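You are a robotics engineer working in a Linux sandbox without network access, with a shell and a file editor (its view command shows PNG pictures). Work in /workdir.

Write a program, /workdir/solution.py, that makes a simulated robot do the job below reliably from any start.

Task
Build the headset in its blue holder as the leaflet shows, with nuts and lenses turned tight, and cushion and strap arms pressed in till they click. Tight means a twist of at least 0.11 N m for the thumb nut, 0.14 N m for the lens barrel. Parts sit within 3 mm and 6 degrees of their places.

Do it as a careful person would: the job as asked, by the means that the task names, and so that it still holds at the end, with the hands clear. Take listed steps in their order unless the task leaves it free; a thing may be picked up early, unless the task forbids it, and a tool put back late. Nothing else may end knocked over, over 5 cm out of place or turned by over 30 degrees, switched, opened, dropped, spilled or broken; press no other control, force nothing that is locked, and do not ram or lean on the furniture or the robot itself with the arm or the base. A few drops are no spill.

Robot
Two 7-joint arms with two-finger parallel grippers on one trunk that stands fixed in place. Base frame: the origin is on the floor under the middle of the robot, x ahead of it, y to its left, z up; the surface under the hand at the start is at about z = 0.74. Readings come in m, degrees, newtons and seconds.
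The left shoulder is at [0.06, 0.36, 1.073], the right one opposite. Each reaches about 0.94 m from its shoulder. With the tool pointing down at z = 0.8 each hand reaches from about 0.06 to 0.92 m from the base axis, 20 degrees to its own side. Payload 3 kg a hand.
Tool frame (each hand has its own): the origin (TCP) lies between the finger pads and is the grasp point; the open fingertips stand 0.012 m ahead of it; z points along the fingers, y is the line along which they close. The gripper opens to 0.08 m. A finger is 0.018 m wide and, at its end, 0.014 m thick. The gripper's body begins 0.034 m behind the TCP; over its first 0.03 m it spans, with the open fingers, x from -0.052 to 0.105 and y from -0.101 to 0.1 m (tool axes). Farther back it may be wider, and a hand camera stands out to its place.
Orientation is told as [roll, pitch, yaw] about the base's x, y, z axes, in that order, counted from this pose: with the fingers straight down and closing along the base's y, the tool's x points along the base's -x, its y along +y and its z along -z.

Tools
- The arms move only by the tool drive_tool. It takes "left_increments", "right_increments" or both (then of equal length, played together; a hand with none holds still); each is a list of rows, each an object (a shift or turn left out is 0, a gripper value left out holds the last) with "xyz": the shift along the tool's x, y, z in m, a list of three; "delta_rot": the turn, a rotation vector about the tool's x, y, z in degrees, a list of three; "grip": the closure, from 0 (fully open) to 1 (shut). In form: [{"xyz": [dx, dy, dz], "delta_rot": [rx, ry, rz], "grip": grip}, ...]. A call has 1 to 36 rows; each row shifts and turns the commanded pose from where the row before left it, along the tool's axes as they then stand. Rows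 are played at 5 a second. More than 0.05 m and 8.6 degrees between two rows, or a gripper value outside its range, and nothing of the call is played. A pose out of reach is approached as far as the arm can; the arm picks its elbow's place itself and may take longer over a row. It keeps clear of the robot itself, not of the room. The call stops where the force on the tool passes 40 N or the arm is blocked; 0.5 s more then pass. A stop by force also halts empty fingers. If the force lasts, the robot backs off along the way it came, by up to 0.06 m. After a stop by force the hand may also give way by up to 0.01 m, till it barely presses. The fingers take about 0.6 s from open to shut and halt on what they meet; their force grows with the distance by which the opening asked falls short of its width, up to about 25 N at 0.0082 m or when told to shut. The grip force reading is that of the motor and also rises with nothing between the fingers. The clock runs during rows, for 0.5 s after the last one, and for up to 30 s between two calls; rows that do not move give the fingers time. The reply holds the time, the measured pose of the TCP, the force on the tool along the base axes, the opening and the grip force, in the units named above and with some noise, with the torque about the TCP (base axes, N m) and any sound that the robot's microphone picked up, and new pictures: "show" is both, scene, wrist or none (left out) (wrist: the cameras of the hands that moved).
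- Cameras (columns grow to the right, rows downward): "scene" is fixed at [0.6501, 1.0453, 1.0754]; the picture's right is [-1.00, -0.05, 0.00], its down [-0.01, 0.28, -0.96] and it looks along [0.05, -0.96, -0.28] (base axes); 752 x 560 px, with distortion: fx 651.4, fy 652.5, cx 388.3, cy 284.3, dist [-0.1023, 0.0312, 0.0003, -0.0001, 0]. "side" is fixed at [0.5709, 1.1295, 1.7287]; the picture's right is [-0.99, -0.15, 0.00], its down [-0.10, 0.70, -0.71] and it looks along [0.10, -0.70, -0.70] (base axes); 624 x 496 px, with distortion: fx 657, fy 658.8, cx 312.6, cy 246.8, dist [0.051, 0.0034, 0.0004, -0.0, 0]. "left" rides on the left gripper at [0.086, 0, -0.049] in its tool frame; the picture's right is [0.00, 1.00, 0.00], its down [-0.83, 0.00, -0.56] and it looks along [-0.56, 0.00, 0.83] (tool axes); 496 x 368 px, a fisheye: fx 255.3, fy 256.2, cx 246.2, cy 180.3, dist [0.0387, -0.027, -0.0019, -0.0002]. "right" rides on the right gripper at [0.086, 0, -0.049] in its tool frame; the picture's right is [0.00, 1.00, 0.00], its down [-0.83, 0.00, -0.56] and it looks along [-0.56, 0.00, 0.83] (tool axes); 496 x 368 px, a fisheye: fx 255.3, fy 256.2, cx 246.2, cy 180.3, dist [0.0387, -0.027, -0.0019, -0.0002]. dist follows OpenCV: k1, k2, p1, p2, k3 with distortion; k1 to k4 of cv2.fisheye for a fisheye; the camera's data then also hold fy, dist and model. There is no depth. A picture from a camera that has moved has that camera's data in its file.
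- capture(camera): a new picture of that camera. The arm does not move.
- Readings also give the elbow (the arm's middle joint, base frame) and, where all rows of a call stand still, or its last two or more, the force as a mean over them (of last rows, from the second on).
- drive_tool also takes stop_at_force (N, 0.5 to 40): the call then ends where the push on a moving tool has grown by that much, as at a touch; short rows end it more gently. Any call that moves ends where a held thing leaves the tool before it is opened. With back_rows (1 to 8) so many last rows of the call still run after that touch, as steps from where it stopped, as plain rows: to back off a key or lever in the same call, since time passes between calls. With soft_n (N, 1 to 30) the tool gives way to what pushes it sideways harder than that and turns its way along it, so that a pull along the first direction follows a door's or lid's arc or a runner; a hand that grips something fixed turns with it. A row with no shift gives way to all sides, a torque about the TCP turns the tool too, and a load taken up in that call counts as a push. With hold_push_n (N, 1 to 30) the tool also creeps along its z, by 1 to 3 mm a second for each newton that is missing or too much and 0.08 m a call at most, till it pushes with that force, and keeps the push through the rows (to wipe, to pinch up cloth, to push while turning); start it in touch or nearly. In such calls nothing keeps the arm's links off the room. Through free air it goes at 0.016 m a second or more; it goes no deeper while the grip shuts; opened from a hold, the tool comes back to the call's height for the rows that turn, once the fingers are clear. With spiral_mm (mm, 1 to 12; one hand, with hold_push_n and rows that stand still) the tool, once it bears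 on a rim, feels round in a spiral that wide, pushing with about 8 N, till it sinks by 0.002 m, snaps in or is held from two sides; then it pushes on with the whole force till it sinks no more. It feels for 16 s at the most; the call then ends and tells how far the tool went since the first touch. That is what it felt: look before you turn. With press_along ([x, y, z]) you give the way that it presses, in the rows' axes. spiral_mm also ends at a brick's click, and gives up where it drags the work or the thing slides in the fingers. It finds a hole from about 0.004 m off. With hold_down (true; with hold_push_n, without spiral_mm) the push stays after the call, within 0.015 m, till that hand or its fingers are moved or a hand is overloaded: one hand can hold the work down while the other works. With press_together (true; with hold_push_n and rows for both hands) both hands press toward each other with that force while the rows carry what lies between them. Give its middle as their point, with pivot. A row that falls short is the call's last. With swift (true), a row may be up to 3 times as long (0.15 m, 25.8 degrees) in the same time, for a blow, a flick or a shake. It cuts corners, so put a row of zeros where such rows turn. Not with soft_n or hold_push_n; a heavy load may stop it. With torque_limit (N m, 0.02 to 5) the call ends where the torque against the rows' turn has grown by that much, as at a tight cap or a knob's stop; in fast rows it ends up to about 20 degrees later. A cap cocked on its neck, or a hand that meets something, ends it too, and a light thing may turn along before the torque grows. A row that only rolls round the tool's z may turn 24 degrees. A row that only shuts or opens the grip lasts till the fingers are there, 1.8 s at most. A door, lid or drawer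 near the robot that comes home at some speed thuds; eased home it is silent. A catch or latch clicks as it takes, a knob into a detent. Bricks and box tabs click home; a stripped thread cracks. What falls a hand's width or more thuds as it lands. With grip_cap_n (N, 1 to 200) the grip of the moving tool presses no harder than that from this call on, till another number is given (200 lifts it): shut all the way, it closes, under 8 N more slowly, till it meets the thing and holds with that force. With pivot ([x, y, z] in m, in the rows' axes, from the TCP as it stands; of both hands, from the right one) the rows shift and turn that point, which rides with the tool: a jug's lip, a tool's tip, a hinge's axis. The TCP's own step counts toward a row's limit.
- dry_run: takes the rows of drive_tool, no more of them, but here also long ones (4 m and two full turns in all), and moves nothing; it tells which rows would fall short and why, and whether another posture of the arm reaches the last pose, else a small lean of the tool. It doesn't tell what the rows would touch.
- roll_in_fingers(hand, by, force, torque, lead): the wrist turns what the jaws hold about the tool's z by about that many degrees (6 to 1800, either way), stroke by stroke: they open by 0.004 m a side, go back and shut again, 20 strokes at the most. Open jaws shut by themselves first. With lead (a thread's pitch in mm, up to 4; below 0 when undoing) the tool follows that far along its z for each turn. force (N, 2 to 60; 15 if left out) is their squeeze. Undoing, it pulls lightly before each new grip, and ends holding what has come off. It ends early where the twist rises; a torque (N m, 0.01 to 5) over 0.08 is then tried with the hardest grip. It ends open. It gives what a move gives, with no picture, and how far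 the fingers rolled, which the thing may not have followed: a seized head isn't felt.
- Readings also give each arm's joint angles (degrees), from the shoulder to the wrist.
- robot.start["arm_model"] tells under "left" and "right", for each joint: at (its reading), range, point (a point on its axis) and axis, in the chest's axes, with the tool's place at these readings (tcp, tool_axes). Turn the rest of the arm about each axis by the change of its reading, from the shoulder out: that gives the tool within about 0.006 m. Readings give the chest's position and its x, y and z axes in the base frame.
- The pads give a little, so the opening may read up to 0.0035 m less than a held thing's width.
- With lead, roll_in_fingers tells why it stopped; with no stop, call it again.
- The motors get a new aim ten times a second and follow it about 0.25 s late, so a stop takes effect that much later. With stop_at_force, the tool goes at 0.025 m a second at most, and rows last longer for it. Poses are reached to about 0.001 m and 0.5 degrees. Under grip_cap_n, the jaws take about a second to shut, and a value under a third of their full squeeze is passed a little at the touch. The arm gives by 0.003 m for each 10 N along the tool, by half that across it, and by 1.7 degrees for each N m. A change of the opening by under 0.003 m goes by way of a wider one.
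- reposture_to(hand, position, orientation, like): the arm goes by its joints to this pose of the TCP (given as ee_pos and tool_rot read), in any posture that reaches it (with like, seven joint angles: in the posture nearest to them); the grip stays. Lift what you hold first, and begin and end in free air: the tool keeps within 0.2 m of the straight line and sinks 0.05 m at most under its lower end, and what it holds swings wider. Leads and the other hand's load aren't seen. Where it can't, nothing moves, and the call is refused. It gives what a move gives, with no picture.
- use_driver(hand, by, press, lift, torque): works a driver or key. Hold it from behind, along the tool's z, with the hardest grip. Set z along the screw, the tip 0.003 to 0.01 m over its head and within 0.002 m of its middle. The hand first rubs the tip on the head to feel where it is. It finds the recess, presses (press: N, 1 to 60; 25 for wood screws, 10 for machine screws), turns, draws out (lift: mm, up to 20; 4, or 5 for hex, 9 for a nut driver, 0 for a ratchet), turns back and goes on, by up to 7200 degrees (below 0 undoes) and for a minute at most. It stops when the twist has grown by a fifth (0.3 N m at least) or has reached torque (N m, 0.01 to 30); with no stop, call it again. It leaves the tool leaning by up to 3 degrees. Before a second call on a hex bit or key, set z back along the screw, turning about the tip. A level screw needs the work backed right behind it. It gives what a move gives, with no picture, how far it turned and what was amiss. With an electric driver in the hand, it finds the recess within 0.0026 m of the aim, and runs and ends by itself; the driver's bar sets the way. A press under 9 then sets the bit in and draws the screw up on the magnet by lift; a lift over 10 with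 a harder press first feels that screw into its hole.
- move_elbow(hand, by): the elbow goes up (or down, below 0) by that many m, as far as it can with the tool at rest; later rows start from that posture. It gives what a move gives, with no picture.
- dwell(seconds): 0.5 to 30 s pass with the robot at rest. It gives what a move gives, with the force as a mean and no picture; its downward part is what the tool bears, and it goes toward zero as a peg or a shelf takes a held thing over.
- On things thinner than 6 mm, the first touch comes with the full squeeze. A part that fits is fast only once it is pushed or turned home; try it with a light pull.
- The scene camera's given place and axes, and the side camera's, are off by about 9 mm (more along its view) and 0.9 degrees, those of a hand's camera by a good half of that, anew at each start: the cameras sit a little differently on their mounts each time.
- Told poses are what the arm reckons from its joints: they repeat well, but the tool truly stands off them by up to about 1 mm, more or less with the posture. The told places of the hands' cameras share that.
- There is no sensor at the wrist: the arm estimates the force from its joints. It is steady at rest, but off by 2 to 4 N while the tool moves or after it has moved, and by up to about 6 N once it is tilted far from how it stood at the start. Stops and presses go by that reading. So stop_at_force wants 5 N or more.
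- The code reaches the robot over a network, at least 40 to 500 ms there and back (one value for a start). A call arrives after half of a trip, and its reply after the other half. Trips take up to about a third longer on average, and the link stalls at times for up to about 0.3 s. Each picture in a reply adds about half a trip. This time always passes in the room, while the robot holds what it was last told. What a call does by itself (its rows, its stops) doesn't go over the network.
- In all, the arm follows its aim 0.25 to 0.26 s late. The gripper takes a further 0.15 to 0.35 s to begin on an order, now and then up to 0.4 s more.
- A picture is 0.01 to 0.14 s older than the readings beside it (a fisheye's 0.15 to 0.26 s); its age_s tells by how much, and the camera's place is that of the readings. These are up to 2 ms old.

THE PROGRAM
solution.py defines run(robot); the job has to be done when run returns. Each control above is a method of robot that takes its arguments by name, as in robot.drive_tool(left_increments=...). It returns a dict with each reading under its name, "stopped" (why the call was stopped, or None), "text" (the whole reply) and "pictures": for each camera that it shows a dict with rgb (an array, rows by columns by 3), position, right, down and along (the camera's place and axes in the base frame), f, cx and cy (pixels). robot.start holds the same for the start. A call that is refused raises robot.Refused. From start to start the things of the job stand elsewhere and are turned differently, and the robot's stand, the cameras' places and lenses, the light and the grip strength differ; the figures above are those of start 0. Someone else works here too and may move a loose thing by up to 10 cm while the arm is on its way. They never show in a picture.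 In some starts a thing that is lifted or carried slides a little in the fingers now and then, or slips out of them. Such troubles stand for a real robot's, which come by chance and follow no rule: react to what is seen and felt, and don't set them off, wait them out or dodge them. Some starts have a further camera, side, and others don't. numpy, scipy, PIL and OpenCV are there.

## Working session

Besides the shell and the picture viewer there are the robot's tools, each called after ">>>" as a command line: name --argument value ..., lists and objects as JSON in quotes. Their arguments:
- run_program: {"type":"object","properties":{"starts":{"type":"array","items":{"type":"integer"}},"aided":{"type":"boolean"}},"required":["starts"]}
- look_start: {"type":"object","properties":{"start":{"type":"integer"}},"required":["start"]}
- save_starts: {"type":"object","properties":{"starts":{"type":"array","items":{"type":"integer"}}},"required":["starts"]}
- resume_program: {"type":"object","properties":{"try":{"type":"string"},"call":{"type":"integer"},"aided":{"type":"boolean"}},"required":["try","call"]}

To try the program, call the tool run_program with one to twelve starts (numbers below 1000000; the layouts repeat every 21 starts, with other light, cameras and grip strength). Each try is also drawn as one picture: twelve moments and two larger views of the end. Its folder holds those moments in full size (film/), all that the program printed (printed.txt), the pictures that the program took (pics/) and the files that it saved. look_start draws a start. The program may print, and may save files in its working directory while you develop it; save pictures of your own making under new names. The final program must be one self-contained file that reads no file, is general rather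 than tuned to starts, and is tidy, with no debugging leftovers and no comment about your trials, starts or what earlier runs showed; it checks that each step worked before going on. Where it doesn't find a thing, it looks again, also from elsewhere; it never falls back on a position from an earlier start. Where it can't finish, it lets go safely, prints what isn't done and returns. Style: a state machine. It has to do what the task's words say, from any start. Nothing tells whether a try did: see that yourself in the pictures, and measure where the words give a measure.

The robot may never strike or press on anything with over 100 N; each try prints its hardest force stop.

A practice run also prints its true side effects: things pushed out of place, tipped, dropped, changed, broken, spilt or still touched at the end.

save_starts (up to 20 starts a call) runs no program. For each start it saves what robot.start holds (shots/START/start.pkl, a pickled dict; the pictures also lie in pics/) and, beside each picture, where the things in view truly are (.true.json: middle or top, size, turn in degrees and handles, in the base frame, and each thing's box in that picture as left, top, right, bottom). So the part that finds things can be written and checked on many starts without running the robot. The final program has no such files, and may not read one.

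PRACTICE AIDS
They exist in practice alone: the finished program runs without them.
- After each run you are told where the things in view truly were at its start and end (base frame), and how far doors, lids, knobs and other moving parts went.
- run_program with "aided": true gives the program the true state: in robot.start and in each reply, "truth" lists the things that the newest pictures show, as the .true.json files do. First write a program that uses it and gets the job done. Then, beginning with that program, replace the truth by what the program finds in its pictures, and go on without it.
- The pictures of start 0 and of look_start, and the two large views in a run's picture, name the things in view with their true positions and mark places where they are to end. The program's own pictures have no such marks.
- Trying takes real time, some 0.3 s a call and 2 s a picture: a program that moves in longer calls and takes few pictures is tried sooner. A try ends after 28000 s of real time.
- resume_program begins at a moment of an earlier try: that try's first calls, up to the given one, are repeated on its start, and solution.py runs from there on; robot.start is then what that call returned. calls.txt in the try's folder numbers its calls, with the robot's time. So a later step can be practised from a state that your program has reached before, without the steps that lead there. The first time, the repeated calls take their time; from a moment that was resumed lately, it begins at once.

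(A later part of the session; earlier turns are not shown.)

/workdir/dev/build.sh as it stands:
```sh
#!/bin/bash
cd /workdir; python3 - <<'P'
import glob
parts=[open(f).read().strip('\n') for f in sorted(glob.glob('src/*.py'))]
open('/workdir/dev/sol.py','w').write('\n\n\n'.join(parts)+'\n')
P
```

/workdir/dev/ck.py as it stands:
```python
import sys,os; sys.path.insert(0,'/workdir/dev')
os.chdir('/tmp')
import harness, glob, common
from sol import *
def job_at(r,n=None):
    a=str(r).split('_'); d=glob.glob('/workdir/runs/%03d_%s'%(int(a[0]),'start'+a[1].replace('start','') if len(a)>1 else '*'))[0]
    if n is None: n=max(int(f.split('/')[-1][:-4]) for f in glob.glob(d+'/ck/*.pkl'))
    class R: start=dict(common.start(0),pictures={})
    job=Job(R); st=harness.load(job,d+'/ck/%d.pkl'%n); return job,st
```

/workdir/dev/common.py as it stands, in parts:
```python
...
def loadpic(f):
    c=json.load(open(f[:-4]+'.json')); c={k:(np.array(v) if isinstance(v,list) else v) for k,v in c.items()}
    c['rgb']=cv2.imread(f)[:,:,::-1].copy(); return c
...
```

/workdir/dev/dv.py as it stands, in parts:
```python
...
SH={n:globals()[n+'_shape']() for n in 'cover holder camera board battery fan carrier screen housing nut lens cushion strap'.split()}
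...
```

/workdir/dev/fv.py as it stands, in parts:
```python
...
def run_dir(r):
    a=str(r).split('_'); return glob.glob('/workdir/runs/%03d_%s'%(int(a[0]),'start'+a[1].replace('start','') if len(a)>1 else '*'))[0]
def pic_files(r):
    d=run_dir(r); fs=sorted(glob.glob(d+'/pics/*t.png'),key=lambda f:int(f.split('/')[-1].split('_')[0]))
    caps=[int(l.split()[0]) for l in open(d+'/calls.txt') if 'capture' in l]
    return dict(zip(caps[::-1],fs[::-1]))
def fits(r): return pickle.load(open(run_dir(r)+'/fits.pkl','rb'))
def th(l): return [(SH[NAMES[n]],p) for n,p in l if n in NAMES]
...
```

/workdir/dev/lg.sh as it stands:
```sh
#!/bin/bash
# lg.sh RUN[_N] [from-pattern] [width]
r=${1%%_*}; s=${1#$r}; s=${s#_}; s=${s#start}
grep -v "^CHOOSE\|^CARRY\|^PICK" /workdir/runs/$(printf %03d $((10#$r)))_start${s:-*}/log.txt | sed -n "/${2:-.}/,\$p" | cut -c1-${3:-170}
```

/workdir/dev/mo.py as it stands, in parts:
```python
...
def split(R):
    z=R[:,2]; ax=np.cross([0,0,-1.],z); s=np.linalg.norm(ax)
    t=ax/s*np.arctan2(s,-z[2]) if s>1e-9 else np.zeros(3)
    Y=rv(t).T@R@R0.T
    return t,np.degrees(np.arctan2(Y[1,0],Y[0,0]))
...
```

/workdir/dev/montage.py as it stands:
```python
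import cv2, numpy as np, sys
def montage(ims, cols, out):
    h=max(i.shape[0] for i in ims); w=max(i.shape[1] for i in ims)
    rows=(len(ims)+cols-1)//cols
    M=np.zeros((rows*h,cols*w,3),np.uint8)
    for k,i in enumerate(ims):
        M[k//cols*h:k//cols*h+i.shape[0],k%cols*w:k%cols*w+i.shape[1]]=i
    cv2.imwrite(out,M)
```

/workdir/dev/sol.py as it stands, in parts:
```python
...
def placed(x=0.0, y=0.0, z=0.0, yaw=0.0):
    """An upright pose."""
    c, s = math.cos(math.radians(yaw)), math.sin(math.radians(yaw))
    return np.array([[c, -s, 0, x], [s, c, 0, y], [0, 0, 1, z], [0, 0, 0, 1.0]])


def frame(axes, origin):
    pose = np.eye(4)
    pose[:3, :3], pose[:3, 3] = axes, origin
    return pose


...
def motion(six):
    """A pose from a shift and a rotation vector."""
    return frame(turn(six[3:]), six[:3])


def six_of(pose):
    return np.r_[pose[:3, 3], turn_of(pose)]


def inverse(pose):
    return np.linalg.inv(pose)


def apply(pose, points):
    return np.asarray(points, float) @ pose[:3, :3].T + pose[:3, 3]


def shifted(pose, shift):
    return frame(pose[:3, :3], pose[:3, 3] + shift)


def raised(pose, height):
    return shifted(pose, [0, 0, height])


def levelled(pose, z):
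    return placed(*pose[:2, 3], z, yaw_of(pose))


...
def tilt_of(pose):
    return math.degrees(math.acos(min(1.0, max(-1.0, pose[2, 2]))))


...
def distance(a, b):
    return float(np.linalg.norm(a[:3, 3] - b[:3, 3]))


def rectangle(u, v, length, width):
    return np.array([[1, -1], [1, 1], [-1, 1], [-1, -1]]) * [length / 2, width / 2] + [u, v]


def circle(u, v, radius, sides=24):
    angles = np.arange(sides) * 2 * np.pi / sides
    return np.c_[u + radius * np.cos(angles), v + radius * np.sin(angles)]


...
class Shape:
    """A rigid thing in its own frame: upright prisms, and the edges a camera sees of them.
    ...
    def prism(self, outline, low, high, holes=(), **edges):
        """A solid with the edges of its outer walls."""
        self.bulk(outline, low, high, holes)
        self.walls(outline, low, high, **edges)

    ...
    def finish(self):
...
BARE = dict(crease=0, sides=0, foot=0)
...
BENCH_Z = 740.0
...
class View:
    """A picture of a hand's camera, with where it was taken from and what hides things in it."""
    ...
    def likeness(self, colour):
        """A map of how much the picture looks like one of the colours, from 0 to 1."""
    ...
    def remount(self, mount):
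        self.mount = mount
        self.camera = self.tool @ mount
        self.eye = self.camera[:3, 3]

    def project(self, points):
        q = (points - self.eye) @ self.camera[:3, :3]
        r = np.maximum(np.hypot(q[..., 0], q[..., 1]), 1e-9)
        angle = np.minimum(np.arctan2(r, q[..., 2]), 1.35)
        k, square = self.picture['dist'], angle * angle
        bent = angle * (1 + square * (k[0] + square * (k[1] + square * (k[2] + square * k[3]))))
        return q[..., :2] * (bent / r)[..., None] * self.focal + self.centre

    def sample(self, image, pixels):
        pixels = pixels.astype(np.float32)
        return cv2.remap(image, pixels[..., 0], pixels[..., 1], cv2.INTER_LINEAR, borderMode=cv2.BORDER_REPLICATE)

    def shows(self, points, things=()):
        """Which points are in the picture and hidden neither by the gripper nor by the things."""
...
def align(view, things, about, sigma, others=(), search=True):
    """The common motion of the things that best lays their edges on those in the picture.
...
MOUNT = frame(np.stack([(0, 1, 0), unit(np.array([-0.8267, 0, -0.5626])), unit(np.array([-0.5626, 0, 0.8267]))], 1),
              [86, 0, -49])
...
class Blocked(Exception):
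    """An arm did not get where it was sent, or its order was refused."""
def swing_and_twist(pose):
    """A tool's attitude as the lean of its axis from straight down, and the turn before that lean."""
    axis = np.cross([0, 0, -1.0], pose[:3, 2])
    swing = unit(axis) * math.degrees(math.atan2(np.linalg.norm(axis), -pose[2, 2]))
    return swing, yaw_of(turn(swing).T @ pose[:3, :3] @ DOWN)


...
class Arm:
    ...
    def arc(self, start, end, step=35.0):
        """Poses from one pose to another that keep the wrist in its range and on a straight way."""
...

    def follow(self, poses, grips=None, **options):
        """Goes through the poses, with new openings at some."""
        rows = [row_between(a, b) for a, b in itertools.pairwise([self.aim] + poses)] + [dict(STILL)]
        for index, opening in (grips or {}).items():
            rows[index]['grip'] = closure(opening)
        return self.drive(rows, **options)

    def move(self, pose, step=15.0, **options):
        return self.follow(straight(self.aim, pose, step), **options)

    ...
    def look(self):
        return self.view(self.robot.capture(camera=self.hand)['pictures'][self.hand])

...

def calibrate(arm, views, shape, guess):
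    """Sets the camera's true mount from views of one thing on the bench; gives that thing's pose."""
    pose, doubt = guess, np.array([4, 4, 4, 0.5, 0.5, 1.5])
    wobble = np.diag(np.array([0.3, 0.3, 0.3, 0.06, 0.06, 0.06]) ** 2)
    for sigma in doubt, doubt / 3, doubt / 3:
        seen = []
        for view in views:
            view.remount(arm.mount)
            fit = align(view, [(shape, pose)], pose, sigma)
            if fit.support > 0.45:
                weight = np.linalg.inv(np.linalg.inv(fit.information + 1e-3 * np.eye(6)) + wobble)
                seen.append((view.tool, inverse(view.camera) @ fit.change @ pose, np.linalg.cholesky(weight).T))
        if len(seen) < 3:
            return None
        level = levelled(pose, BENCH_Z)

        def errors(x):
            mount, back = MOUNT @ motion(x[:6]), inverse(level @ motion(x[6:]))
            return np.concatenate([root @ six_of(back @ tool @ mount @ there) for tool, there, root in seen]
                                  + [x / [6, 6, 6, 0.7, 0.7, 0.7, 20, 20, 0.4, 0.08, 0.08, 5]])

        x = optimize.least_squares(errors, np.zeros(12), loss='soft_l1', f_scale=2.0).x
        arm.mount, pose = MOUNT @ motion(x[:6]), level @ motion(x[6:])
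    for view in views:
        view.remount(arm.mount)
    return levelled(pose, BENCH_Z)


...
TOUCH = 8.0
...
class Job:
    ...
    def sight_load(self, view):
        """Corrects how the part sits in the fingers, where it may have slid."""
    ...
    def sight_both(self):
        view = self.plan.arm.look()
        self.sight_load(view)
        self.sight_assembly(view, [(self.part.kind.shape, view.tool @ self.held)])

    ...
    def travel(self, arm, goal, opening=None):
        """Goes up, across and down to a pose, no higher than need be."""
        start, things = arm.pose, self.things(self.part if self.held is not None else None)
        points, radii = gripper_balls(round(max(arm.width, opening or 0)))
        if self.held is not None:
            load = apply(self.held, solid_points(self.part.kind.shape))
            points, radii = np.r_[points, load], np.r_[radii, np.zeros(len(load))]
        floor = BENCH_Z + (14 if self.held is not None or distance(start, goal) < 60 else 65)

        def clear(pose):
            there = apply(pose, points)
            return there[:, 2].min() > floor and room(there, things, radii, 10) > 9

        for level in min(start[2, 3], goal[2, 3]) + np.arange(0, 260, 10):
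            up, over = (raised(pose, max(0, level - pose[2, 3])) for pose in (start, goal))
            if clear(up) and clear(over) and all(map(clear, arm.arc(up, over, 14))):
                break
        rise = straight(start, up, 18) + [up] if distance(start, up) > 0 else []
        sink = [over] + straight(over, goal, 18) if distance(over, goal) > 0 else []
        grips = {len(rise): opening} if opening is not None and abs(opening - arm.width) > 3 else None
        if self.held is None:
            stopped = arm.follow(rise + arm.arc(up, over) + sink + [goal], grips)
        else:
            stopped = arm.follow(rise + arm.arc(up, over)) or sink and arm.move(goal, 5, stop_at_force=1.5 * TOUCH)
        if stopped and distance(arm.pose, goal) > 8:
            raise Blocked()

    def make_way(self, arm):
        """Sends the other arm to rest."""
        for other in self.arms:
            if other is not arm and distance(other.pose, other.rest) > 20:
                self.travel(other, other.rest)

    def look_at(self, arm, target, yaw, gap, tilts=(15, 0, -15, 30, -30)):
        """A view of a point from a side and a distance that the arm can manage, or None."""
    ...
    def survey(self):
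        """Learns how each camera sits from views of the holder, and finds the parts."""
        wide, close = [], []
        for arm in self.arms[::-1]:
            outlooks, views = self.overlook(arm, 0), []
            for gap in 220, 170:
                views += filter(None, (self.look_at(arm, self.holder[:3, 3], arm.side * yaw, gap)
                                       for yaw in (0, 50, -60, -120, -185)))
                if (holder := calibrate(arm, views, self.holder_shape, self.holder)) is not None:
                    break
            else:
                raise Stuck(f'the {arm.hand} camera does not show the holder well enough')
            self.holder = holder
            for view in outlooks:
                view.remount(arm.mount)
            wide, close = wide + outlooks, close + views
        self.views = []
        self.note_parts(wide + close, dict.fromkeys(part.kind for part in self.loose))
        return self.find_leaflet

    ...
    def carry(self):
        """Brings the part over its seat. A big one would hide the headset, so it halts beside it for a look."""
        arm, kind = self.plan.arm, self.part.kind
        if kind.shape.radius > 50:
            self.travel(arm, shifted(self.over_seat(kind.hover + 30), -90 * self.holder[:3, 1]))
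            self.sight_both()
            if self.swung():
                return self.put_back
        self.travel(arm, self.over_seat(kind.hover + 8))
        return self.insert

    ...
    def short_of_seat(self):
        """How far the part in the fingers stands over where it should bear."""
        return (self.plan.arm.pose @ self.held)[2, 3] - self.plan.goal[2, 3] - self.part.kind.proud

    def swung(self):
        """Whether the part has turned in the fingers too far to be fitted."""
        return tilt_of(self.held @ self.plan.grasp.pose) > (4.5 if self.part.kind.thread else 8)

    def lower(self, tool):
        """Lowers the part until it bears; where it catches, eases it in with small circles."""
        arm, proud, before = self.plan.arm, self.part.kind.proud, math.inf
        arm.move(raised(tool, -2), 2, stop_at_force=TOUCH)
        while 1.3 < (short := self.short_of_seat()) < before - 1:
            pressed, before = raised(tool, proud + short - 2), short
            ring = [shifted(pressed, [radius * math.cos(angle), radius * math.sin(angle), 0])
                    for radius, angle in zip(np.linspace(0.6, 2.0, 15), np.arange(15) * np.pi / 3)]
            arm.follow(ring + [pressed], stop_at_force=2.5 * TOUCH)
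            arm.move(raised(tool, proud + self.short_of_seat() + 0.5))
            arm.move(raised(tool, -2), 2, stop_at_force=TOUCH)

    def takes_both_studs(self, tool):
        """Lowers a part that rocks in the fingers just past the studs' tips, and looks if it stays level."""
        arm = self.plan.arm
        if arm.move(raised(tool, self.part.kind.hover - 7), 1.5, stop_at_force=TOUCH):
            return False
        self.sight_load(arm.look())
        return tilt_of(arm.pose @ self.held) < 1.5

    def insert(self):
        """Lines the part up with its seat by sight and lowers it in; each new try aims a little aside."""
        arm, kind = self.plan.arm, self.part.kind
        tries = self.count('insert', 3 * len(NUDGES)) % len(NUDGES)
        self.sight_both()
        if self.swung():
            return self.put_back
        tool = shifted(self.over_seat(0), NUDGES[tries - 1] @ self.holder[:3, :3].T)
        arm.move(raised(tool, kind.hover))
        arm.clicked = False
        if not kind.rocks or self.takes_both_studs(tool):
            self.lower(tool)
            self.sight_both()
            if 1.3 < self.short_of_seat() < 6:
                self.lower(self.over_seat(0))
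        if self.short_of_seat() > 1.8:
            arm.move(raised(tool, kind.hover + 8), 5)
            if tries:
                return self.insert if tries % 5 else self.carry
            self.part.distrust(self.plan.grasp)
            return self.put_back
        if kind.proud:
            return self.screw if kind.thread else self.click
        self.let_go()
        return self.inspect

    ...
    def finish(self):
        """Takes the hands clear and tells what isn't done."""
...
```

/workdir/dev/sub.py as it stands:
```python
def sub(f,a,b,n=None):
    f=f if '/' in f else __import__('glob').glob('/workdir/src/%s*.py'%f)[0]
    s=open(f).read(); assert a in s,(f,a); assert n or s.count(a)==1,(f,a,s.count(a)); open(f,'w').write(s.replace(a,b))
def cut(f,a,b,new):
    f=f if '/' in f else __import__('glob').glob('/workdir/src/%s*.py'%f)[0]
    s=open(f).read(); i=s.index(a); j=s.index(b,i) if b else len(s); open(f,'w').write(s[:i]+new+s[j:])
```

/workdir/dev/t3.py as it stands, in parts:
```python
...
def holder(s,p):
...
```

View /workdir/v/a.png

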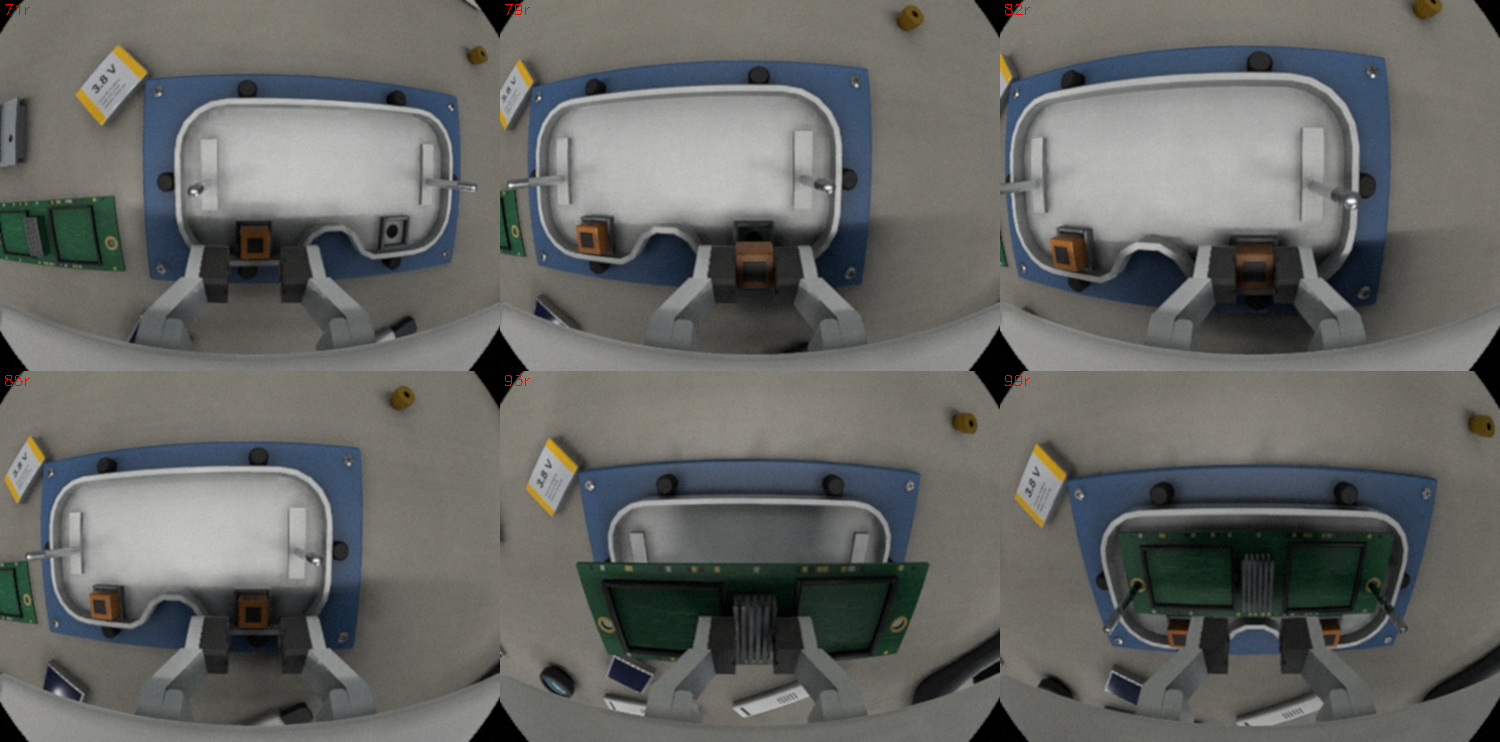

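```bash
cd /workdir; cat dev/dv.py | head -40; cat > dev/bundle.py <<'P'
"""bundle.py RUN..: mount from all pictures of a run that show the holder plate"""
import sys; sys.path.insert(0,'/workdir/dev')
from fv import *
from ck import job_at
import json
np.set_printoptions(suppress=True,precision=2,linewidth=200)
def plate_shape():
    shape = Shape(4.0); plate = rectangle(0, 0, 235.4, 135.4)
    shape.prism(plate, 0, 6, top=0.6, **BARE)
    for side, (u, v) in itertools.product((-1, 1), ((50, -54.6), (50, 54.6), (98.6, 0))):
        shape.prism(circle(side * u, v, 6.1, 12), 6, 15.5, sign=-1, crease=0)
    return shape.finish()
PL=plate_shape()
def views_of(r,mounts):
    out=[]; W={n:w for n,t,m,w,a,b in fits(r)}; OT={}
    for n,t,m,w,a,b in fits(r): OT.setdefault(n,[]); OT[n]=th(a)+th(b) if len(th(a)+th(b))>len(OT[n]) else OT[n]
    for n,f in pic_files(r).items():
        p=common.loadpic(f); hand='left' if 'left' in f.split('/')[-1] else 'right'
        told=Rotation.from_matrix(np.stack([p[a] for a in('right','down','along')],1)).as_matrix()
        R=told@MOUNT[:3,:3].T; tool=frame(R,np.array(p['position'])*1e3-R@MOUNT[:3,3])
        out.append((n,hand,View(p,tool,mounts[hand],W.get(n,80)),OT.get(n)))
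    return out
if __name__=='__main__':
  for r in sys.argv[1:]:
    cks=sorted(int(f.split('/')[-1][:-4]) for f in glob.glob(run_dir(r)+'/ck/*.pkl'))
    job,st=job_at(r,cks[2]); H=job.holder; mounts={a.hand:a.mount for a in job.arms}
    V=views_of(r,mounts)
    for hand in('left','right'):
        seen=[]
        for n,h,v,ot in V:
            if h!=hand or np.linalg.norm(v.eye[:2]-H[:2,3])>230 or n>int(os.environ.get('UPTO',9999)): continue
            ot=[(s,p) for s,p in (ot or []) if s is not SH['holder']]+[(SH['cover'],H)]
            fit=align(v,[(PL,H)],H,(1.5,1.5,1,.2,.2,.6),ot)
            if fit.support>.45 and fit.count>90:
                w=np.linalg.inv(np.linalg.inv(fit.information+1e-3*np.eye(6))+np.diag(np.array([.3,.3,.3,.06,.06,.06])**2))
                seen.append((n,v.tool,inverse(v.camera)@fit.change@H,np.linalg.cholesky(w).T,six_of(inverse(H)@fit.change@H),fit))
        def errors(x):
            mount, back = MOUNT @ motion(x[:6]), inverse(H @ motion(x[6:]))
            return np.concatenate([root @ six_of(back @ tool @ mount @ there) for n,tool, there, root,_,_ in seen]+ [x / [6, 6, 6, 0.7, 0.7, 0.7, 20, 20, 0.4, 0.08, 0.08, 5]])
        x0=np.r_[six_of(inverse(MOUNT)@mounts[hand]),np.zeros(6)]
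        x = optimize.least_squares(errors, x0, loss='soft_l1', f_scale=2.0).x
        print(r,hand,len(seen),'was',x0[:6],'now',x[:6],'holder',x[6:],'chi %.2f %.2f'%(np.mean(errors(x0)**2),np.mean(errors(x)**2)))
        if os.environ.get('V'):
            for n,tool,there,root,six,fit in seen: print('  ',n,'yaw %4.0f h %3.0f'%(swing_and_twist(tool)[1],(tool@MOUNT)[2,3]-740),'sup %.2f n%d'%(fit.support,fit.count),six,six_of(inverse(H@motion(x[6:]))@tool@MOUNT@motion(x[:6])@there))
P
V=1 UPTO=230 python3 dev/bundle.py 28_28 | head -50
```

```text
import sys; sys.path.insert(0,'/workdir/dev')
import common, pickle, glob, json
from montage import montage
from sol import *
np.set_printoptions(suppress=True,linewidth=200,precision=2)
NOM=frame(np.stack([[0,1,0],unit(np.array([-.8267,0,-.5626])),unit(np.array([-.5626,0,.8267]))],1),[86,0,-49])
def told(c):
    u,_,vt=np.linalg.svd(np.stack([c['right'],c['down'],c['along']],1)); return frame(u@vt,np.array(c['position'])*1e3)
def mkview(c,mount=None,width=80): return View(c,told(c)@inverse(NOM),NOM if mount is None else mount,width)
def views(run,ns):
    cal=pickle.load(open(f'/workdir/runs/{run}/cal.pkl','rb')); o=[]
    for n in ns:
        f=glob.glob(f'/workdir/runs/{run}/pics/{n:03d}_*t.png')[0]; x=cal['left' if 'left' in f else 'right']
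        o.append(mkview(common.loadpic(f),NOM@motion(np.r_[x[:3]*1e3,np.degrees(x[3:])]))); o[-1].name=f[-13:-4]
    return o
def overlay(v,things,others=(),sc=3,crop=True,gamma=.8,size=None):
    e=v.edges(things,others); px=v.project(e[:,:3]) if len(e) else np.zeros((0,2))
    im=cv2.resize((255*(v.rgb[:,:,::-1]/255.)**gamma).astype(np.uint8),None,fx=sc,fy=sc,interpolation=cv2.INTER_CUBIC)
    if len(e):
        a,c,s=v.profiles(e,4); o,s=nearest_peaks(c,s)
        for p,oo,ss in zip(px,o,s):
            q=np.round(((p+.5)*sc-.5)*4).astype(int); cv2.circle(im,tuple(q.tolist()),4,(0,255,0) if abs(oo)<.8 and ss>.4 else (0,0,255),-1,cv2.LINE_AA,2)
        if crop:
            lo=np.maximum((px.min(0)-14)*sc,0).astype(int); hi=((px.max(0)+14)*sc).astype(int); im=im[lo[1]:hi[1],lo[0]:hi[0]]
    if size:
        k=min(size[0]/im.shape[1],size[1]/im.shape[0]); im=cv2.resize(im,None,fx=k,fy=k,interpolation=cv2.INTER_AREA)
    return im
SH={n:globals()[n+'_shape']() for n in 'cover holder camera board battery fan carrier screen housing nut lens cushion strap'.split()}
KIND={'main board':'board','flat battery':'battery','cooling fan':'fan','screen carrier':'carrier','visor housing':'housing','camera module':'camera','eye screen':'screen','thumb nut':'nut','lens barrel':'lens','strap arm':'strap','face cushion':'cushion'}
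def truth(s): return [(KIND[t['name']],placed(t['centre'][0]*1e3,t['centre'][1]*1e3,740,t['yaw'])) for t in common.things(s)]Traceback (most recent call last):
  File "/workdir/dev/bundle.py", line 31, in <module>
    if h!=hand or np.linalg.norm(v.eye[:2]-H[:2,3])>230 or n>int(os.environ.get('UPTO',9999)): continue
                                                                 ^^
NameError: name 'os' is not defined. Did you mean: 'ot'? Or did you forget to import 'os'?
```

```bash
cd /workdir; sed -i 's/^import json/import json,os/' dev/bundle.py; V=1 UPTO=230 python3 dev/bundle.py 28_28 | head -50
```

```text
28_28 left 24 was [-2.11  5.8  -4.32  0.04 -0.16 -0.02] now [-2.36  9.49 -5.06  0.08 -0.07 -0.34] holder [-0.05 -0.13  0.31 -0.03 -0.08  0.34] chi 17.22 0.28
   188 yaw  -91 h 117 sup 0.75 n142 [-2.81 -0.24 -2.6   0.03 -0.14  0.02] [-0.2   0.02 -0.27 -0.05 -0.02 -0.  ]
   185 yaw  -90 h  81 sup 0.73 n121 [-2.99 -0.29 -2.24  0.03 -0.15  0.04] [-0.34  0.03  0.08 -0.05 -0.04  0.02]
   182 yaw  -91 h  98 sup 0.75 n130 [-2.82 -0.35 -2.5   0.04 -0.11  0.02] [-0.19 -0.07 -0.18 -0.04  0.   -0.01]
   164 yaw  -91 h 107 sup 0.74 n119 [-1.36  0.65 -2.25  0.03 -0.09 -0.02] [ 0.76  0.51  0.52 -0.1   0.02 -0.06]
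   158 yaw  -90 h  83 sup 0.72 n108 [-2.11 -0.07 -2.88  0.   -0.12  0.03] [ 0.02 -0.14 -0.12 -0.13 -0.01 -0.01]
   141 yaw  -90 h  68 sup 0.68 n91 [-2.02  0.37 -2.87  0.01 -0.12  0.04] [ 0.11  0.35 -0.09 -0.12 -0.01 -0.01]
   135 yaw  -90 h  80 sup 0.71 n106 [-2.04  0.25 -2.67 -0.01 -0.11  0.07] [ 0.08  0.22  0.12 -0.15  0.    0.02]
   129 yaw  -90 h  68 sup 0.68 n91 [-2.01  0.07 -2.79  0.01 -0.11  0.02] [ 0.12  0.07 -0.01 -0.12  0.01 -0.02]
   123 yaw  -91 h  80 sup 0.69 n108 [-2.09  0.23 -2.87  0.01 -0.12  0.07] [ 0.02  0.18 -0.09 -0.13 -0.    0.03]
   108 yaw  -90 h  83 sup 0.70 n109 [-1.93  0.12 -3.    0.   -0.1   0.  ] [ 0.19  0.06 -0.23 -0.13  0.01 -0.04]
   99 yaw  179 h 137 sup 0.70 n139 [ 0.02  2.81 -1.49 -0.03 -0.14 -0.07] [ 0.13 -0.03  0.33  0.03 -0.01 -0.08]
   96 yaw  179 h  97 sup 0.64 n120 [-0.28  2.7  -1.82 -0.1  -0.11 -0.07] [-0.13 -0.16  0.01 -0.04  0.02 -0.08]
   85 yaw  180 h 157 sup 0.71 n219 [ 0.02  3.95 -0.85  0.01 -0.05  0.06] [ 0.09  0.3  -0.19  0.07 -0.03  0.05]
   82 yaw  180 h 120 sup 0.71 n210 [-0.11  3.72 -1.16 -0.05  0.    0.03] [-0.09  0.03 -0.54  0.01  0.01  0.02]
   79 yaw  180 h 143 sup 0.72 n207 [ 0.    3.91 -1.06 -0.02 -0.04  0.05] [ 0.05  0.24 -0.43  0.04 -0.03  0.03]
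   71 yaw  179 h 158 sup 0.72 n217 [-0.08  2.95 -0.77 -0.03 -0.02  0.02] [-0.04 -0.17 -0.04  0.03 -0.01  0.01]
   68 yaw  179 h 119 sup 0.72 n192 [-0.17  2.94 -0.82 -0.05 -0.05  0.01] [-0.17 -0.21 -0.1   0.01 -0.04 -0.01]
   65 yaw  179 h 141 sup 0.71 n204 [-0.02  3.24 -0.68 -0.03 -0.05  0.01] [ 0.    0.11  0.06  0.03 -0.03 -0.  ]
   32 yaw   -0 h 319 sup 0.70 n156 [-0.59 -2.36 -1.72 -0.02  0.    0.03] [ 0.22 -0.32  1.01 -0.02 -0.08 -0.01]
   30 yaw  175 h 206 sup 0.72 n166 [ 0.29  2.97 -1.41 -0.03 -0.04  0.01] [ 0.16 -0.01  0.14  0.03  0.06  0.01]
   28 yaw -120 h 206 sup 0.72 n237 [-2.91  1.28 -0.75 -0.01  0.02  0.01] [-0.14 -0.05  0.83  0.01  0.14  0.01]
   26 yaw  -60 h 179 sup 0.68 n242 [-2.44 -1.94 -1.68 -0.03  0.05  0.01] [-0.27 -0.47  0.62 -0.11  0.11 -0.01]
   24 yaw   50 h 206 sup 0.71 n240 [ 2.29 -2.26 -1.26 -0.01 -0.06 -0.03] [-0.09 -0.2   0.3   0.02 -0.01 -0.03]
   22 yaw   -0 h 179 sup 0.74 n176 [ 0.14 -2.54 -2.07  0.01  0.01 -0.03] [ 0.08  0.11  0.21  0.   -0.02 -0.05]
28_28 right 3 was [-2.95 -0.26 -0.47  0.02 -0.38 -0.  ] now [-3.03 -0.2  -0.03  0.04 -0.34 -0.06] holder [ 0.35  1.17  0.04  0.   -0.01 -0.03] chi 1.48 0.08
   13 yaw -175 h 208 sup 0.71 n243 [ 0.15  1.35  0.4  -0.05 -0.03 -0.11] [-0.12  0.08 -0.04 -0.03 -0.04 -0.02]
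   11 yaw   60 h 182 sup 0.69 n248 [ 0.54  0.85  0.33  0.01 -0.02 -0.08] [-0.06 -0.26 -0.08 -0.01 -0.03  0.02]
   9 yaw   -0 h 181 sup 0.68 n184 [ 0.6   1.14  0.55  0.06  0.03 -0.07] [0.17 0.2  0.14 0.04 0.04 0.03]
```

```bash
cd /workdir; for r in 27_16 27_1 28_35 28_21 28_25 28_32 28_33; do (UPTO=300 python3 dev/bundle.py $r > /tmp/b_$r.txt 2>&1 &) ; done; sleep 45; cat /tmp/b_2*.txt; nproc
```

```text
27_1 left 25 was [ 1.98  1.67  1.71 -0.21 -0.01  0.03] now [ 1.99  1.9   1.18 -0.26 -0.02  0.  ] holder [ 0.54 -0.    0.25  0.   -0.05  0.01] chi 0.85 0.17
27_1 right 11 was [ 3.29 -2.76 11.65 -0.88 -0.11  0.08] now [ 3.22 -2.8  11.35 -0.93 -0.09  0.1 ] holder [-0.69 -0.88  0.9   0.01 -0.01  0.18] chi 2.76 0.43
27_16 left 30 was [ 2.72 -1.62 -4.   -0.34 -0.14 -0.11] now [ 2.75 -1.35 -4.62 -0.37 -0.1  -0.39] holder [-0.08  0.03  0.39  0.02 -0.07  0.32] chi 0.57 0.19
27_16 right 5 was [-5.36 -0.63  7.46  0.03  0.21  0.46] now [-5.72 -0.41  7.64  0.08  0.26  0.53] holder [-1.46  0.9   0.33 -0.02  0.    0.26] chi 3.97 0.35
28_21 left 38 was [ 1.02 -0.25 -3.63  0.09  0.11  0.06] now [ 0.73  0.33 -4.24  0.14  0.15 -0.05] holder [ 0.27 -0.09  0.37  0.01 -0.04  0.11] chi 0.50 0.14
28_21 right 6 was [-0.85  2.89 -4.18  0.52 -0.15 -0.23] now [-1.2   3.29 -3.82  0.65 -0.13 -0.25] holder [-1.05  0.25  0.16 -0.02 -0.    0.09] chi 1.33 0.14
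28_25 left 13 was [ 5.6  -0.34  1.09  0.06 -0.18 -0.03] now [ 6.13 -0.24  0.91  0.08 -0.3   0.14] holder [-0.01 -0.04  0.07  0.04 -0.04 -0.21] chi 0.37 0.19
28_25 right 20 was [ 1.41  2.36  5.58 -0.14  0.4   0.48] now [ 0.67  3.01  4.59 -0.06  0.6   0.21] holder [-0.67  0.29  1.18  0.03 -0.06 -0.09] chi 3.47 0.30
28_32 left 29 was [-2.69  3.33 -4.59 -0.11 -0.3   0.03] now [-3.09  3.58 -5.31 -0.14 -0.23 -0.25] holder [ 0.33 -0.16  0.34 -0.03 -0.06  0.3 ] chi 1.07 0.33
28_32 right 11 was [ 0.31  0.67 13.73  0.48  0.01  0.06] now [ 0.07  1.07 13.46  0.58  0.06 -0.03] holder [-1.23 -1.1   0.45  0.02  0.01  0.21] chi 3.91 0.34
28_33 left 26 was [-2.18 -2.06 -4.03 -0.02  0.   -0.02] now [-2.73 -1.63 -4.69 -0.03  0.12 -0.33] holder [-0.31 -0.02  0.04  0.01 -0.04  0.35] chi 1.04 0.20
28_33 right 5 was [ 0.56 -5.31 -5.32 -0.4   0.4   0.2 ] now [ 0.72 -5.34 -4.73 -0.4   0.37  0.22] holder [-0.22  1.51  0.17  0.02  0.01  0.13] chi 2.94 0.20
28_35 left 21 was [-3.56 -2.6   9.07 -0.03 -0.14  0.31] now [-3.45 -2.07  7.77 -0.03 -0.16  0.36] holder [-0.41  0.08  1.02  0.04 -0.05 -0.06] chi 0.99 0.42
28_35 right 16 was [-1.02 -1.35 -1.29  0.26  0.06  0.19] now [-0.93 -0.7  -1.91  0.33  0.04  0.28] holder [-0.88  1.14  1.3   0.01 -0.01 -0.07] chi 3.42 0.33
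2
```

```bash
cd /workdir; cat > dev/caltest.py <<'P'
import sys; sys.path.insert(0,'/workdir/dev')
from bundle import *
import sol
rng=np.random.default_rng(int(sys.argv[1])); bad=0;N=0; errs=[]
for r in sys.argv[2:]:
    cks=sorted(int(f.split('/')[-1][:-4]) for f in glob.glob(run_dir(r)+'/ck/*.pkl'))
    job,st=job_at(r,cks[2]); H=job.holder; mounts={a.hand:a.mount for a in job.arms}
    if r=='28_28': mounts['left']=MOUNT@motion(np.array([-2.36,9.49,-5.06,.08,-.07,-.34]))
    V=[x for x in views_of(r,mounts) if x[0]<=cks[1]]
    for arm in job.arms:
        vs=[v for n,h,v,o in V if h==arm.hand and np.linalg.norm(v.eye[:2]-H[:2,3])<120 and v.eye[2]<990]
        for k in range(3):
            e=np.r_[rng.normal(0,[5.5,5.5,8]),rng.normal(0,.4,3)]; arm.mount=mounts[arm.hand]@motion(e)
            g=H@placed(*rng.normal(0,3,2),0,rng.normal(0,.7))
            p=sol.calibrate(arm,vs,job.holder_shape,g); d=six_of(inverse(mounts[arm.hand])@arm.mount); N+=1
            if p is None or np.abs(d[:3]).max()>1.3: bad+=1; print(r,arm.hand,len(vs),'e',e,'None' if p is None else d)
            else: errs.append(d)
print('bad',bad,'of',N,np.std(errs,0))
P
dev/build.sh; (python3 dev/caltest.py 0 27_16 27_1 28_35 28_21 > /tmp/c1 2>&1 &) ; time python3 dev/caltest.py 1 28_25 28_32 28_33 28_28; sleep 3; cat /tmp/c1
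```

```text
28_25 left 1 e [ 1.9   4.52  2.64 -0.52  0.36  0.18] None
28_25 left 1 e [ 1.62  0.16  4.37 -0.29 -0.07 -0.19] None
28_25 left 1 e [-4.3  -1.41  0.07 -0.11  0.52  0.4 ] None
28_32 left 2 e [ 4.84 -5.89  7.32 -0.01 -0.5  -0.13] None
28_32 left 2 e [-6.09  1.1  -3.73  0.09  0.3  -0.66] None
28_32 left 2 e [-4.46  4.14  2.03  0.36 -0.14 -0.59] None
28_33 left 1 e [ 9.64 -0.61 -5.51  0.06 -0.08  0.34] None
28_33 left 1 e [ 2.58 -5.69  5.33  0.61 -0.61 -0.99] None
28_33 left 1 e [-6.88  3.24 -6.73 -0.2  -0.14  0.21] None
28_33 right 3 e [-4.65 -1.76 -7.6   0.   -0.45 -0.44] None
28_28 right 1 e [ 0.93 -2.52  9.81  0.38 -1.08  0.02] None
28_28 right 1 e [ 3.02 -5.86 14.63  0.81 -0.43  0.15] None
28_28 right 1 e [10.27 -5.33 -2.37  0.2  -0.26 -0.1 ] None
bad 13 of 24 [0.2  0.3  0.15 0.08 0.05 0.17]
27_16 right 1 e [-5.07 -2.52  1.76 -0.4  -0.08 -0.06] None
27_16 right 1 e [-3.6  -0.71  6.27  0.6  -0.5   0.61] None
27_16 right 1 e [-1.73  8.02 15.68  0.72  0.53  0.14] None
27_1 left 2 e [-7.09  2.17  3.44  0.28 -0.47 -0.26] None
27_1 left 2 e [-2.73  1.81 -2.07  0.63  0.53  0.25] None
27_1 left 2 e [ 5.52 -3.4  14.58 -0.53 -0.26  0.37] None
27_1 right 2 e [-3.48 -2.08 -8.73 -0.51  0.25  0.23] None
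27_1 right 2 e [-1.58  8.66 -3.46 -0.29  0.1   0.41] None
27_1 right 2 e [-7.71  2.76  7.92 -0.07 -0.43  0.35] None
28_35 left 1 e [-12.38   2.13  -4.65   0.04  -0.03   0.08] None
28_35 left 1 e [3.99 4.64 9.32 0.32 0.34 0.03] None
28_35 left 1 e [-7.83  1.42 -4.55 -0.41 -0.42  0.11] None
28_21 right 1 e [ -2.61 -10.69 -10.46   0.43  -0.02  -0.11] None
28_21 right 1 e [-2.6   3.22 -5.31 -0.25 -0.64  0.29] None
28_21 right 1 e [-7.11 -2.59 11.02  0.05  0.92 -0.31] None
bad 15 of 24 [0.21 0.28 0.56 0.07 0.03 0.06]
real	0m26.233s
user	0m25.741s
sys	0m0.347s
```

```bash
cd /workdir; sed -i 's/np.linalg.norm(v.eye\[:2\]-H\[:2,3\])<120 and v.eye\[2\]<990/np.linalg.norm(v.project(H[:3,3])-v.centre)<40 and v.eye[2]<1040/' dev/caltest.py; (python3 dev/caltest.py 0 27_16 27_1 28_35 28_21 > /tmp/c1 2>&1 &) ; time python3 dev/caltest.py 1 28_25 28_32 28_33 28_28; sleep 5; cat /tmp/c1
```

```text
bad 0 of 24 [0.19 0.29 0.36 0.06 0.04 0.12]
28_35 left 3 e [-12.38   2.13  -4.65   0.04  -0.03   0.08] None
28_35 left 3 e [-7.83  1.42 -4.55 -0.41 -0.42  0.11] None
28_21 right 3 e [ -2.61 -10.69 -10.46   0.43  -0.02  -0.11] None
bad 3 of 24 [0.16 0.35 0.44 0.07 0.03 0.03]
real	0m47.869s
user	0m48.178s
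sys	0m0.362s
```

```bash
cd /workdir; python3 - <<'P'
import sys; sys.path.insert(0,'/workdir/dev')
from sub import *
cut('50','def calibrate',None,'''def calibrate(arm, views, shape, guess):
    """Sets the camera's true mount from views of one thing on the bench; gives that thing's pose, or None."""
    pose, doubt = guess, np.array([8, 8, 8, 0.6, 0.6, 2])
    wobble = np.diag(np.array([0.3, 0.3, 0.3, 0.06, 0.06, 0.06]) ** 2)
    for share in 1, 0.6, 0.35, 0.15, 0.15:
        seen = []
        for view in views:
            view.remount(arm.mount)
            fit = max((align(view, [(shape, pose)], pose, doubt * k) for k in {share, 0.15}), key=lambda fit: fit.support)
            if fit.support > (0.3 if share > 0.5 else 0.5):
                weight = np.linalg.inv(np.linalg.inv(fit.information + 1e-3 * np.eye(6)) + wobble) * fit.support ** 2 * 2
                seen.append((view.tool, inverse(view.camera) @ fit.change @ pose, np.linalg.cholesky(weight).T))
        if len(seen) < 3 and share < 0.5:
            return None
        level = levelled(pose, BENCH_Z)

        def errors(x):
            mount, back = MOUNT @ motion(x[:6]), inverse(level @ motion(x[6:]))
            return np.concatenate([root @ six_of(back @ tool @ mount @ there) for tool, there, root in seen]
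                                  + [x / [6, 6, 10, 0.7, 0.7, 0.7, 20, 20, 0.4, 0.08, 0.08, 5]])

        x = optimize.least_squares(errors, np.zeros(12), loss='soft_l1', f_scale=2.0).x
        arm.mount, pose = MOUNT @ motion(x[:6]), level @ motion(x[6:])
    for view in views:
        view.remount(arm.mount)
    return levelled(pose, BENCH_Z)
''')
P
sed -i 's/e=np.r_\[rng.normal(0,\[5.5,5.5,8\]),rng.normal(0,.4,3)\]; arm.mount=mounts\[arm.hand\]@motion(e)/e=np.r_[rng.normal(0,[7,7,10]),rng.normal(0,.5,3)]; arm.mount=mounts[arm.hand]@motion(e) if k else MOUNT/' dev/caltest.py
dev/build.sh; (python3 dev/caltest.py 0 27_16 27_1 28_35 28_21 > /tmp/c1 2>&1 &) ; time python3 dev/caltest.py 1 28_25 28_32 28_33 28_28; sleep 8; cat /tmp/c1; dev/lg.sh 28_35 . 150 | sed -n 4,30p | cut -c1-100
```

```text
bad 0 of 24 [0.19 0.23 0.37 0.04 0.05 0.12]
bad 0 of 24 [0.14 0.29 0.43 0.04 0.02 0.03]
SURVEY @0
  #1 4s L 12r  [399.6 469.9 1010.2] [0.0 -0.1 0.0] w79.9 F [-0.2 -1.2 -0.3] Tz 0.07 q7 -9 
  #2 7s R 8r  [601.5 -469.3 953.2] [-0.1 14.9 0.2] w79.9 F [-0.3 0.4 -1.1] Tz 0.22 q7 -10 
  #4 9s R 8r  [762.5 -399.2 938.6] [-0.1 0.3 0.0] w79.9 F [-1.4 0.7 -2.2] Tz 0.05 q7 -4 
  #6 12s R 11r  [571.9 -189.3 954.4] [0.1 14.9 0.0] w79.9 F [-0.3 1.0 -2.4] Tz 0.13 q7 15 
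  #8 15s R 10r  [726.1 -49.7 872.6] [-0.1 0.1 -0.3] w79.9 F [0.7 -0.1 -1.0] Tz 0.09 q7 27 
  #10 18s R 11r  [762.4 -47.3 878.3] [0.1 15.0 -49.8] w79.9 F [1.2 0.1 -1.8] Tz 0.11 q7 66 
  #12 22s R 19r  [744.7 -82.4 873.2] [-0.1 -0.1 59.8] w79.9 F [0.7 1.4 -0.8] Tz -0.01 q7 -32 
  #14 26s R 13r  [764.5 -50.8 878.3] [0.2 14.7 120.1] w79.9 F [0.4 0.1 -0.1] Tz 0.00 q7 -80 
  #16 29s R 13r  [765.6 -49.3 878.4] [0.2 15.0 -174.9] w79.9 F [-0.5 -0.3 -0.4] Tz -0.01 q7 -139 
  #18 36s R 29r  [399.6 -470.0 1009.4] [0.2 0.0 -0.1] w79.9 F [0.8 0.9 -1.3] Tz 0.02 q7 -26 
  #19 39s L 10r  [601.3 369.8 953.2] [0.2 14.9 0.1] w79.9 F [0.1 -0.4 0.1] Tz -0.02 q7 -3 
  #21 42s L 8r  [762.0 299.9 939.0] [-0.3 0.1 -0.2] w79.9 F [-0.5 -1.5 -0.5] Tz -0.13 q7 1 
  #23 44s L 11r  [571.7 89.4 953.2] [0.1 15.1 0.1] w79.9 F [0.5 -1.1 0.3] Tz 0.03 q7 22 
  #25 47s L 9r  [722.9 -50.1 872.9] [-0.1 0.3 0.3] w79.9 F [-0.4 -1.8 -0.5] Tz -0.11 q7 31 
  #27 50s L 11r  [741.7 -17.2 872.6] [0.2 0.3 -60.2] w79.9 F [0.5 -2.2 -1.4] Tz 0.11 q7 -28 
  #29 55s L 21r  [762.5 -50.9 878.2] [0.1 15.2 175.1] w79.9 F [-1.1 -1.0 0.1] Tz 0.06 q7 -138 
  mounts ['[-3.56 -2.60 9.07 -0.03 -0.14 0.31]', '[-1.02 -1.35 -1.29 0.26 0.06 0.19]'] holder [760.3
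  parts [('module', '[555 -89 3]'), ('module', '[879 132 46]'), ('board', '[786 156 -68]'), ('fan', 
FIND_LEAFLET @30
  #31 84s L 28r  [722.2 -50.8 976.5] [0.0 -24.7 -0.1] w79.9 F [-0.8 -1.5 -0.7] Tz 0.06 q7 40 
     seen p32 leaflet [(0.34, '[944 -45 -91]'), (0.26, '[950 -13 -93]')]
  leaflet [943.7 -44.9 739.9 -0.0 -0.0 -91.0]
APPROACH @32 left camera module <- strap arm left tilt 0 stage cost 3.1 open 38.5 [661.7 -6.9 -86.3]
  #33 91s L 20r  [663.5 -28.3 804.2] [0.1 -0.3 -86.3] w38.6 F [0.5 -0.6 0.5] Tz 0.09 q7 -48 
      TRUE strap arm [0.663, -0.005, 0.745] yaw -86.0 tilt 90 [0.74, 0.751]
     fit p34 strap arm sup 0.66 n141 [-1.22 1.91 -0.37 -0.01 0.02 0.21]
real	1m41.829s
user	1m40.722s
sys	0m0.321s
```

```bash
cd /workdir; python3 - <<'P'
import sys; sys.path.insert(0,'/workdir/dev')
from sub import *
sub('50','''    def follow(self, poses''','''    def settle(self):
        """Takes the drift of a long way out of the aim. The tool has to be in free air."""
        error = six_of(inverse(self.aim) @ self.pose)
        self.aim = self.aim @ motion(error - np.clip(error, -0.5, 0.5))

    def follow(self, poses''')
cut('70','''        if self.held is None:
            stopped''','    def make_way','''        stopped = arm.follow(rise + arm.arc(up, over) + (sink + [goal] if self.held is None else []), grips)
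        arm.settle()
        if sink and self.held is not None and not stopped:
            stopped = arm.move(goal, 5, stop_at_force=1.5 * TOUCH)
        if stopped and distance(arm.pose, goal) > 8:
            raise Blocked()

''')
sub('70','''            for gap in 220, 170:
                views += filter(None, (self.look_at(arm, self.holder[:3, 3], arm.side * yaw, gap)
                                       for yaw in (0, 50, -60, -120, -185)))
''','''            for gaps in (220, 160), (160, 220):
                views += filter(None, (self.look_at(arm, self.holder[:3, 3], arm.side * yaw, gap)
                                       for yaw, gap in zip((0, 50, -20, -65, -185, -130), itertools.cycle(gaps))))
''')
sub('70','''            arm.follow(ring + [pressed], stop_at_force=2.5 * TOUCH)
''','''            arm.follow(ring + [pressed], stop_at_force=2.5 * TOUCH)
            tool = shifted(tool, (arm.pose - tool)[:3, 3] * [1, 1, 0])
''')
sub('70','''        if arm.move(raised(tool, self.part.kind.hover - 7), 1.5, stop_at_force=TOUCH):
            return False
        self.sight_load(arm.look())
        return tilt_of(arm.pose @ self.held) < 1.5
''','''        arm.move(raised(tool, self.part.kind.hover - 7), 1.5, stop_at_force=TOUCH)
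        self.sight_load(arm.look())
        return tilt_of(arm.pose @ self.held) < 1.5
''')
sub('70','''        """Lowers a part that rocks in the fingers just past the studs' tips, and looks if it stays level."""''',
'''        """Lowers a part that rocks in the fingers just past the studs' tips, and looks if it stays level."""''')
sub('70','''        return tilt_of(arm.pose @ self.held) < 1.5
''','''        return tilt_of(arm.pose @ self.held) < 1.5 and self.short_of_seat() < self.part.kind.hover - 5
''')
sub('70','''            arm.move(raised(tool, kind.hover + 8), 5)
''','''            arm.move(raised(arm.pose, tool[2, 3] + kind.hover + 8 - arm.pose[2, 3]), 4)
''')
sub('70','''        self.sight_both()
        if self.swung():
            return self.put_back
        tool = shifted''','''        arm.settle()
        self.sight_both()
        if self.swung():
            return self.put_back
        tool = shifted''')
P
cat > dev/seatcol.py <<'P'
import sys; sys.path.insert(0,'/workdir/dev')
from fv import *
import collections
R=collections.defaultdict(list)
for r in sys.argv[1:]:
    L=open(run_dir(r)+'/log.txt').read(); ns=[int(n) for n in re.findall(r'INSPECT @\d+\n(?:.*\n){1,4}?\s+fit p(\d+)',L)]
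    F=fits(r); pf=pic_files(r)
    for n in ns:
        m,tool,mount,width,things,others=[f for f in F if f[0]==n][1]
        v=View(common.loadpic(pf[n]),tool,mount,width); (s,p),=th(things); o=th(others)
        sup=align(v,[(s,p)],p,(.1,)*6,o,False).support
        for nm,q in(('',p),(' off',shifted(p,[0,0,0]) if 0 else None)):
            if q is None: continue
            sh=[]
            for c,pts in s.swatches.items():
                if c!='bench':
                    pts=apply(q,pts); ok=v.shows(pts,o); val=v.sample(v.likeness(c),v.project(pts)[None])[0]; sh.append(np.where(ok,val,.25).mean())
            R[things[0][0]].append((sup,np.prod(sh)**(1/len(sh))))
for k,v in R.items(): print(k,' '.join('%.2f/%.2f'%x for x in sorted(v,key=lambda x:x[0]*x[1])[:9]))
P
dev/build.sh; python3 dev/seatcol.py 27_16 27_1 28_35 28_21 28_25 28_32 28_33 28_28
```

```text
camera module 0.37/0.00 0.72/0.03 0.73/0.04 0.73/0.05 0.73/0.06 0.70/0.09 0.78/0.10 0.80/0.11 0.77/0.18
main board 0.51/0.24 0.60/0.28 0.50/0.41 0.57/0.37 0.63/0.44 0.58/0.63 0.67/0.78
fan 0.38/0.80 0.43/0.71 0.58/0.67 0.57/0.72 0.61/0.73 0.57/0.79 0.56/0.82
battery 0.30/0.15 0.72/0.57 0.70/0.59 0.70/0.68 0.77/0.70 0.76/0.82 0.74/0.90
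screen carrier 0.60/0.47 0.65/0.43 0.61/0.55 0.59/0.65 0.51/0.76 0.62/0.96
eye screen 0.09/0.28 0.60/0.59 0.64/0.57 0.62/0.62 0.67/0.66 0.75/0.60 0.70/0.65 0.76/0.65 0.71/0.71
visor housing 0.53/0.64 0.56/0.61 0.54/0.64 0.56/0.66 0.51/0.84 0.53/0.89
thumb nut 0.67/0.57 0.72/0.58 0.69/0.61 0.66/0.68 0.66/0.71 0.67/0.75 0.62/0.82 0.72/0.78 0.71/0.90
lens barrel 0.39/0.76 0.43/0.72 0.37/0.84 0.38/0.87 0.44/0.75 0.43/0.77 0.43/0.79 0.41/0.83 0.46/0.79
face cushion 0.47/0.58 0.48/0.64 0.44/0.74 0.54/0.61 0.50/0.75 0.53/0.72
strap arm 0.54/0.10 0.43/0.13 0.51/0.12 0.57/0.13 0.50/0.16 0.51/0.16 0.54/0.16 0.60/0.15 0.53/0.18
```

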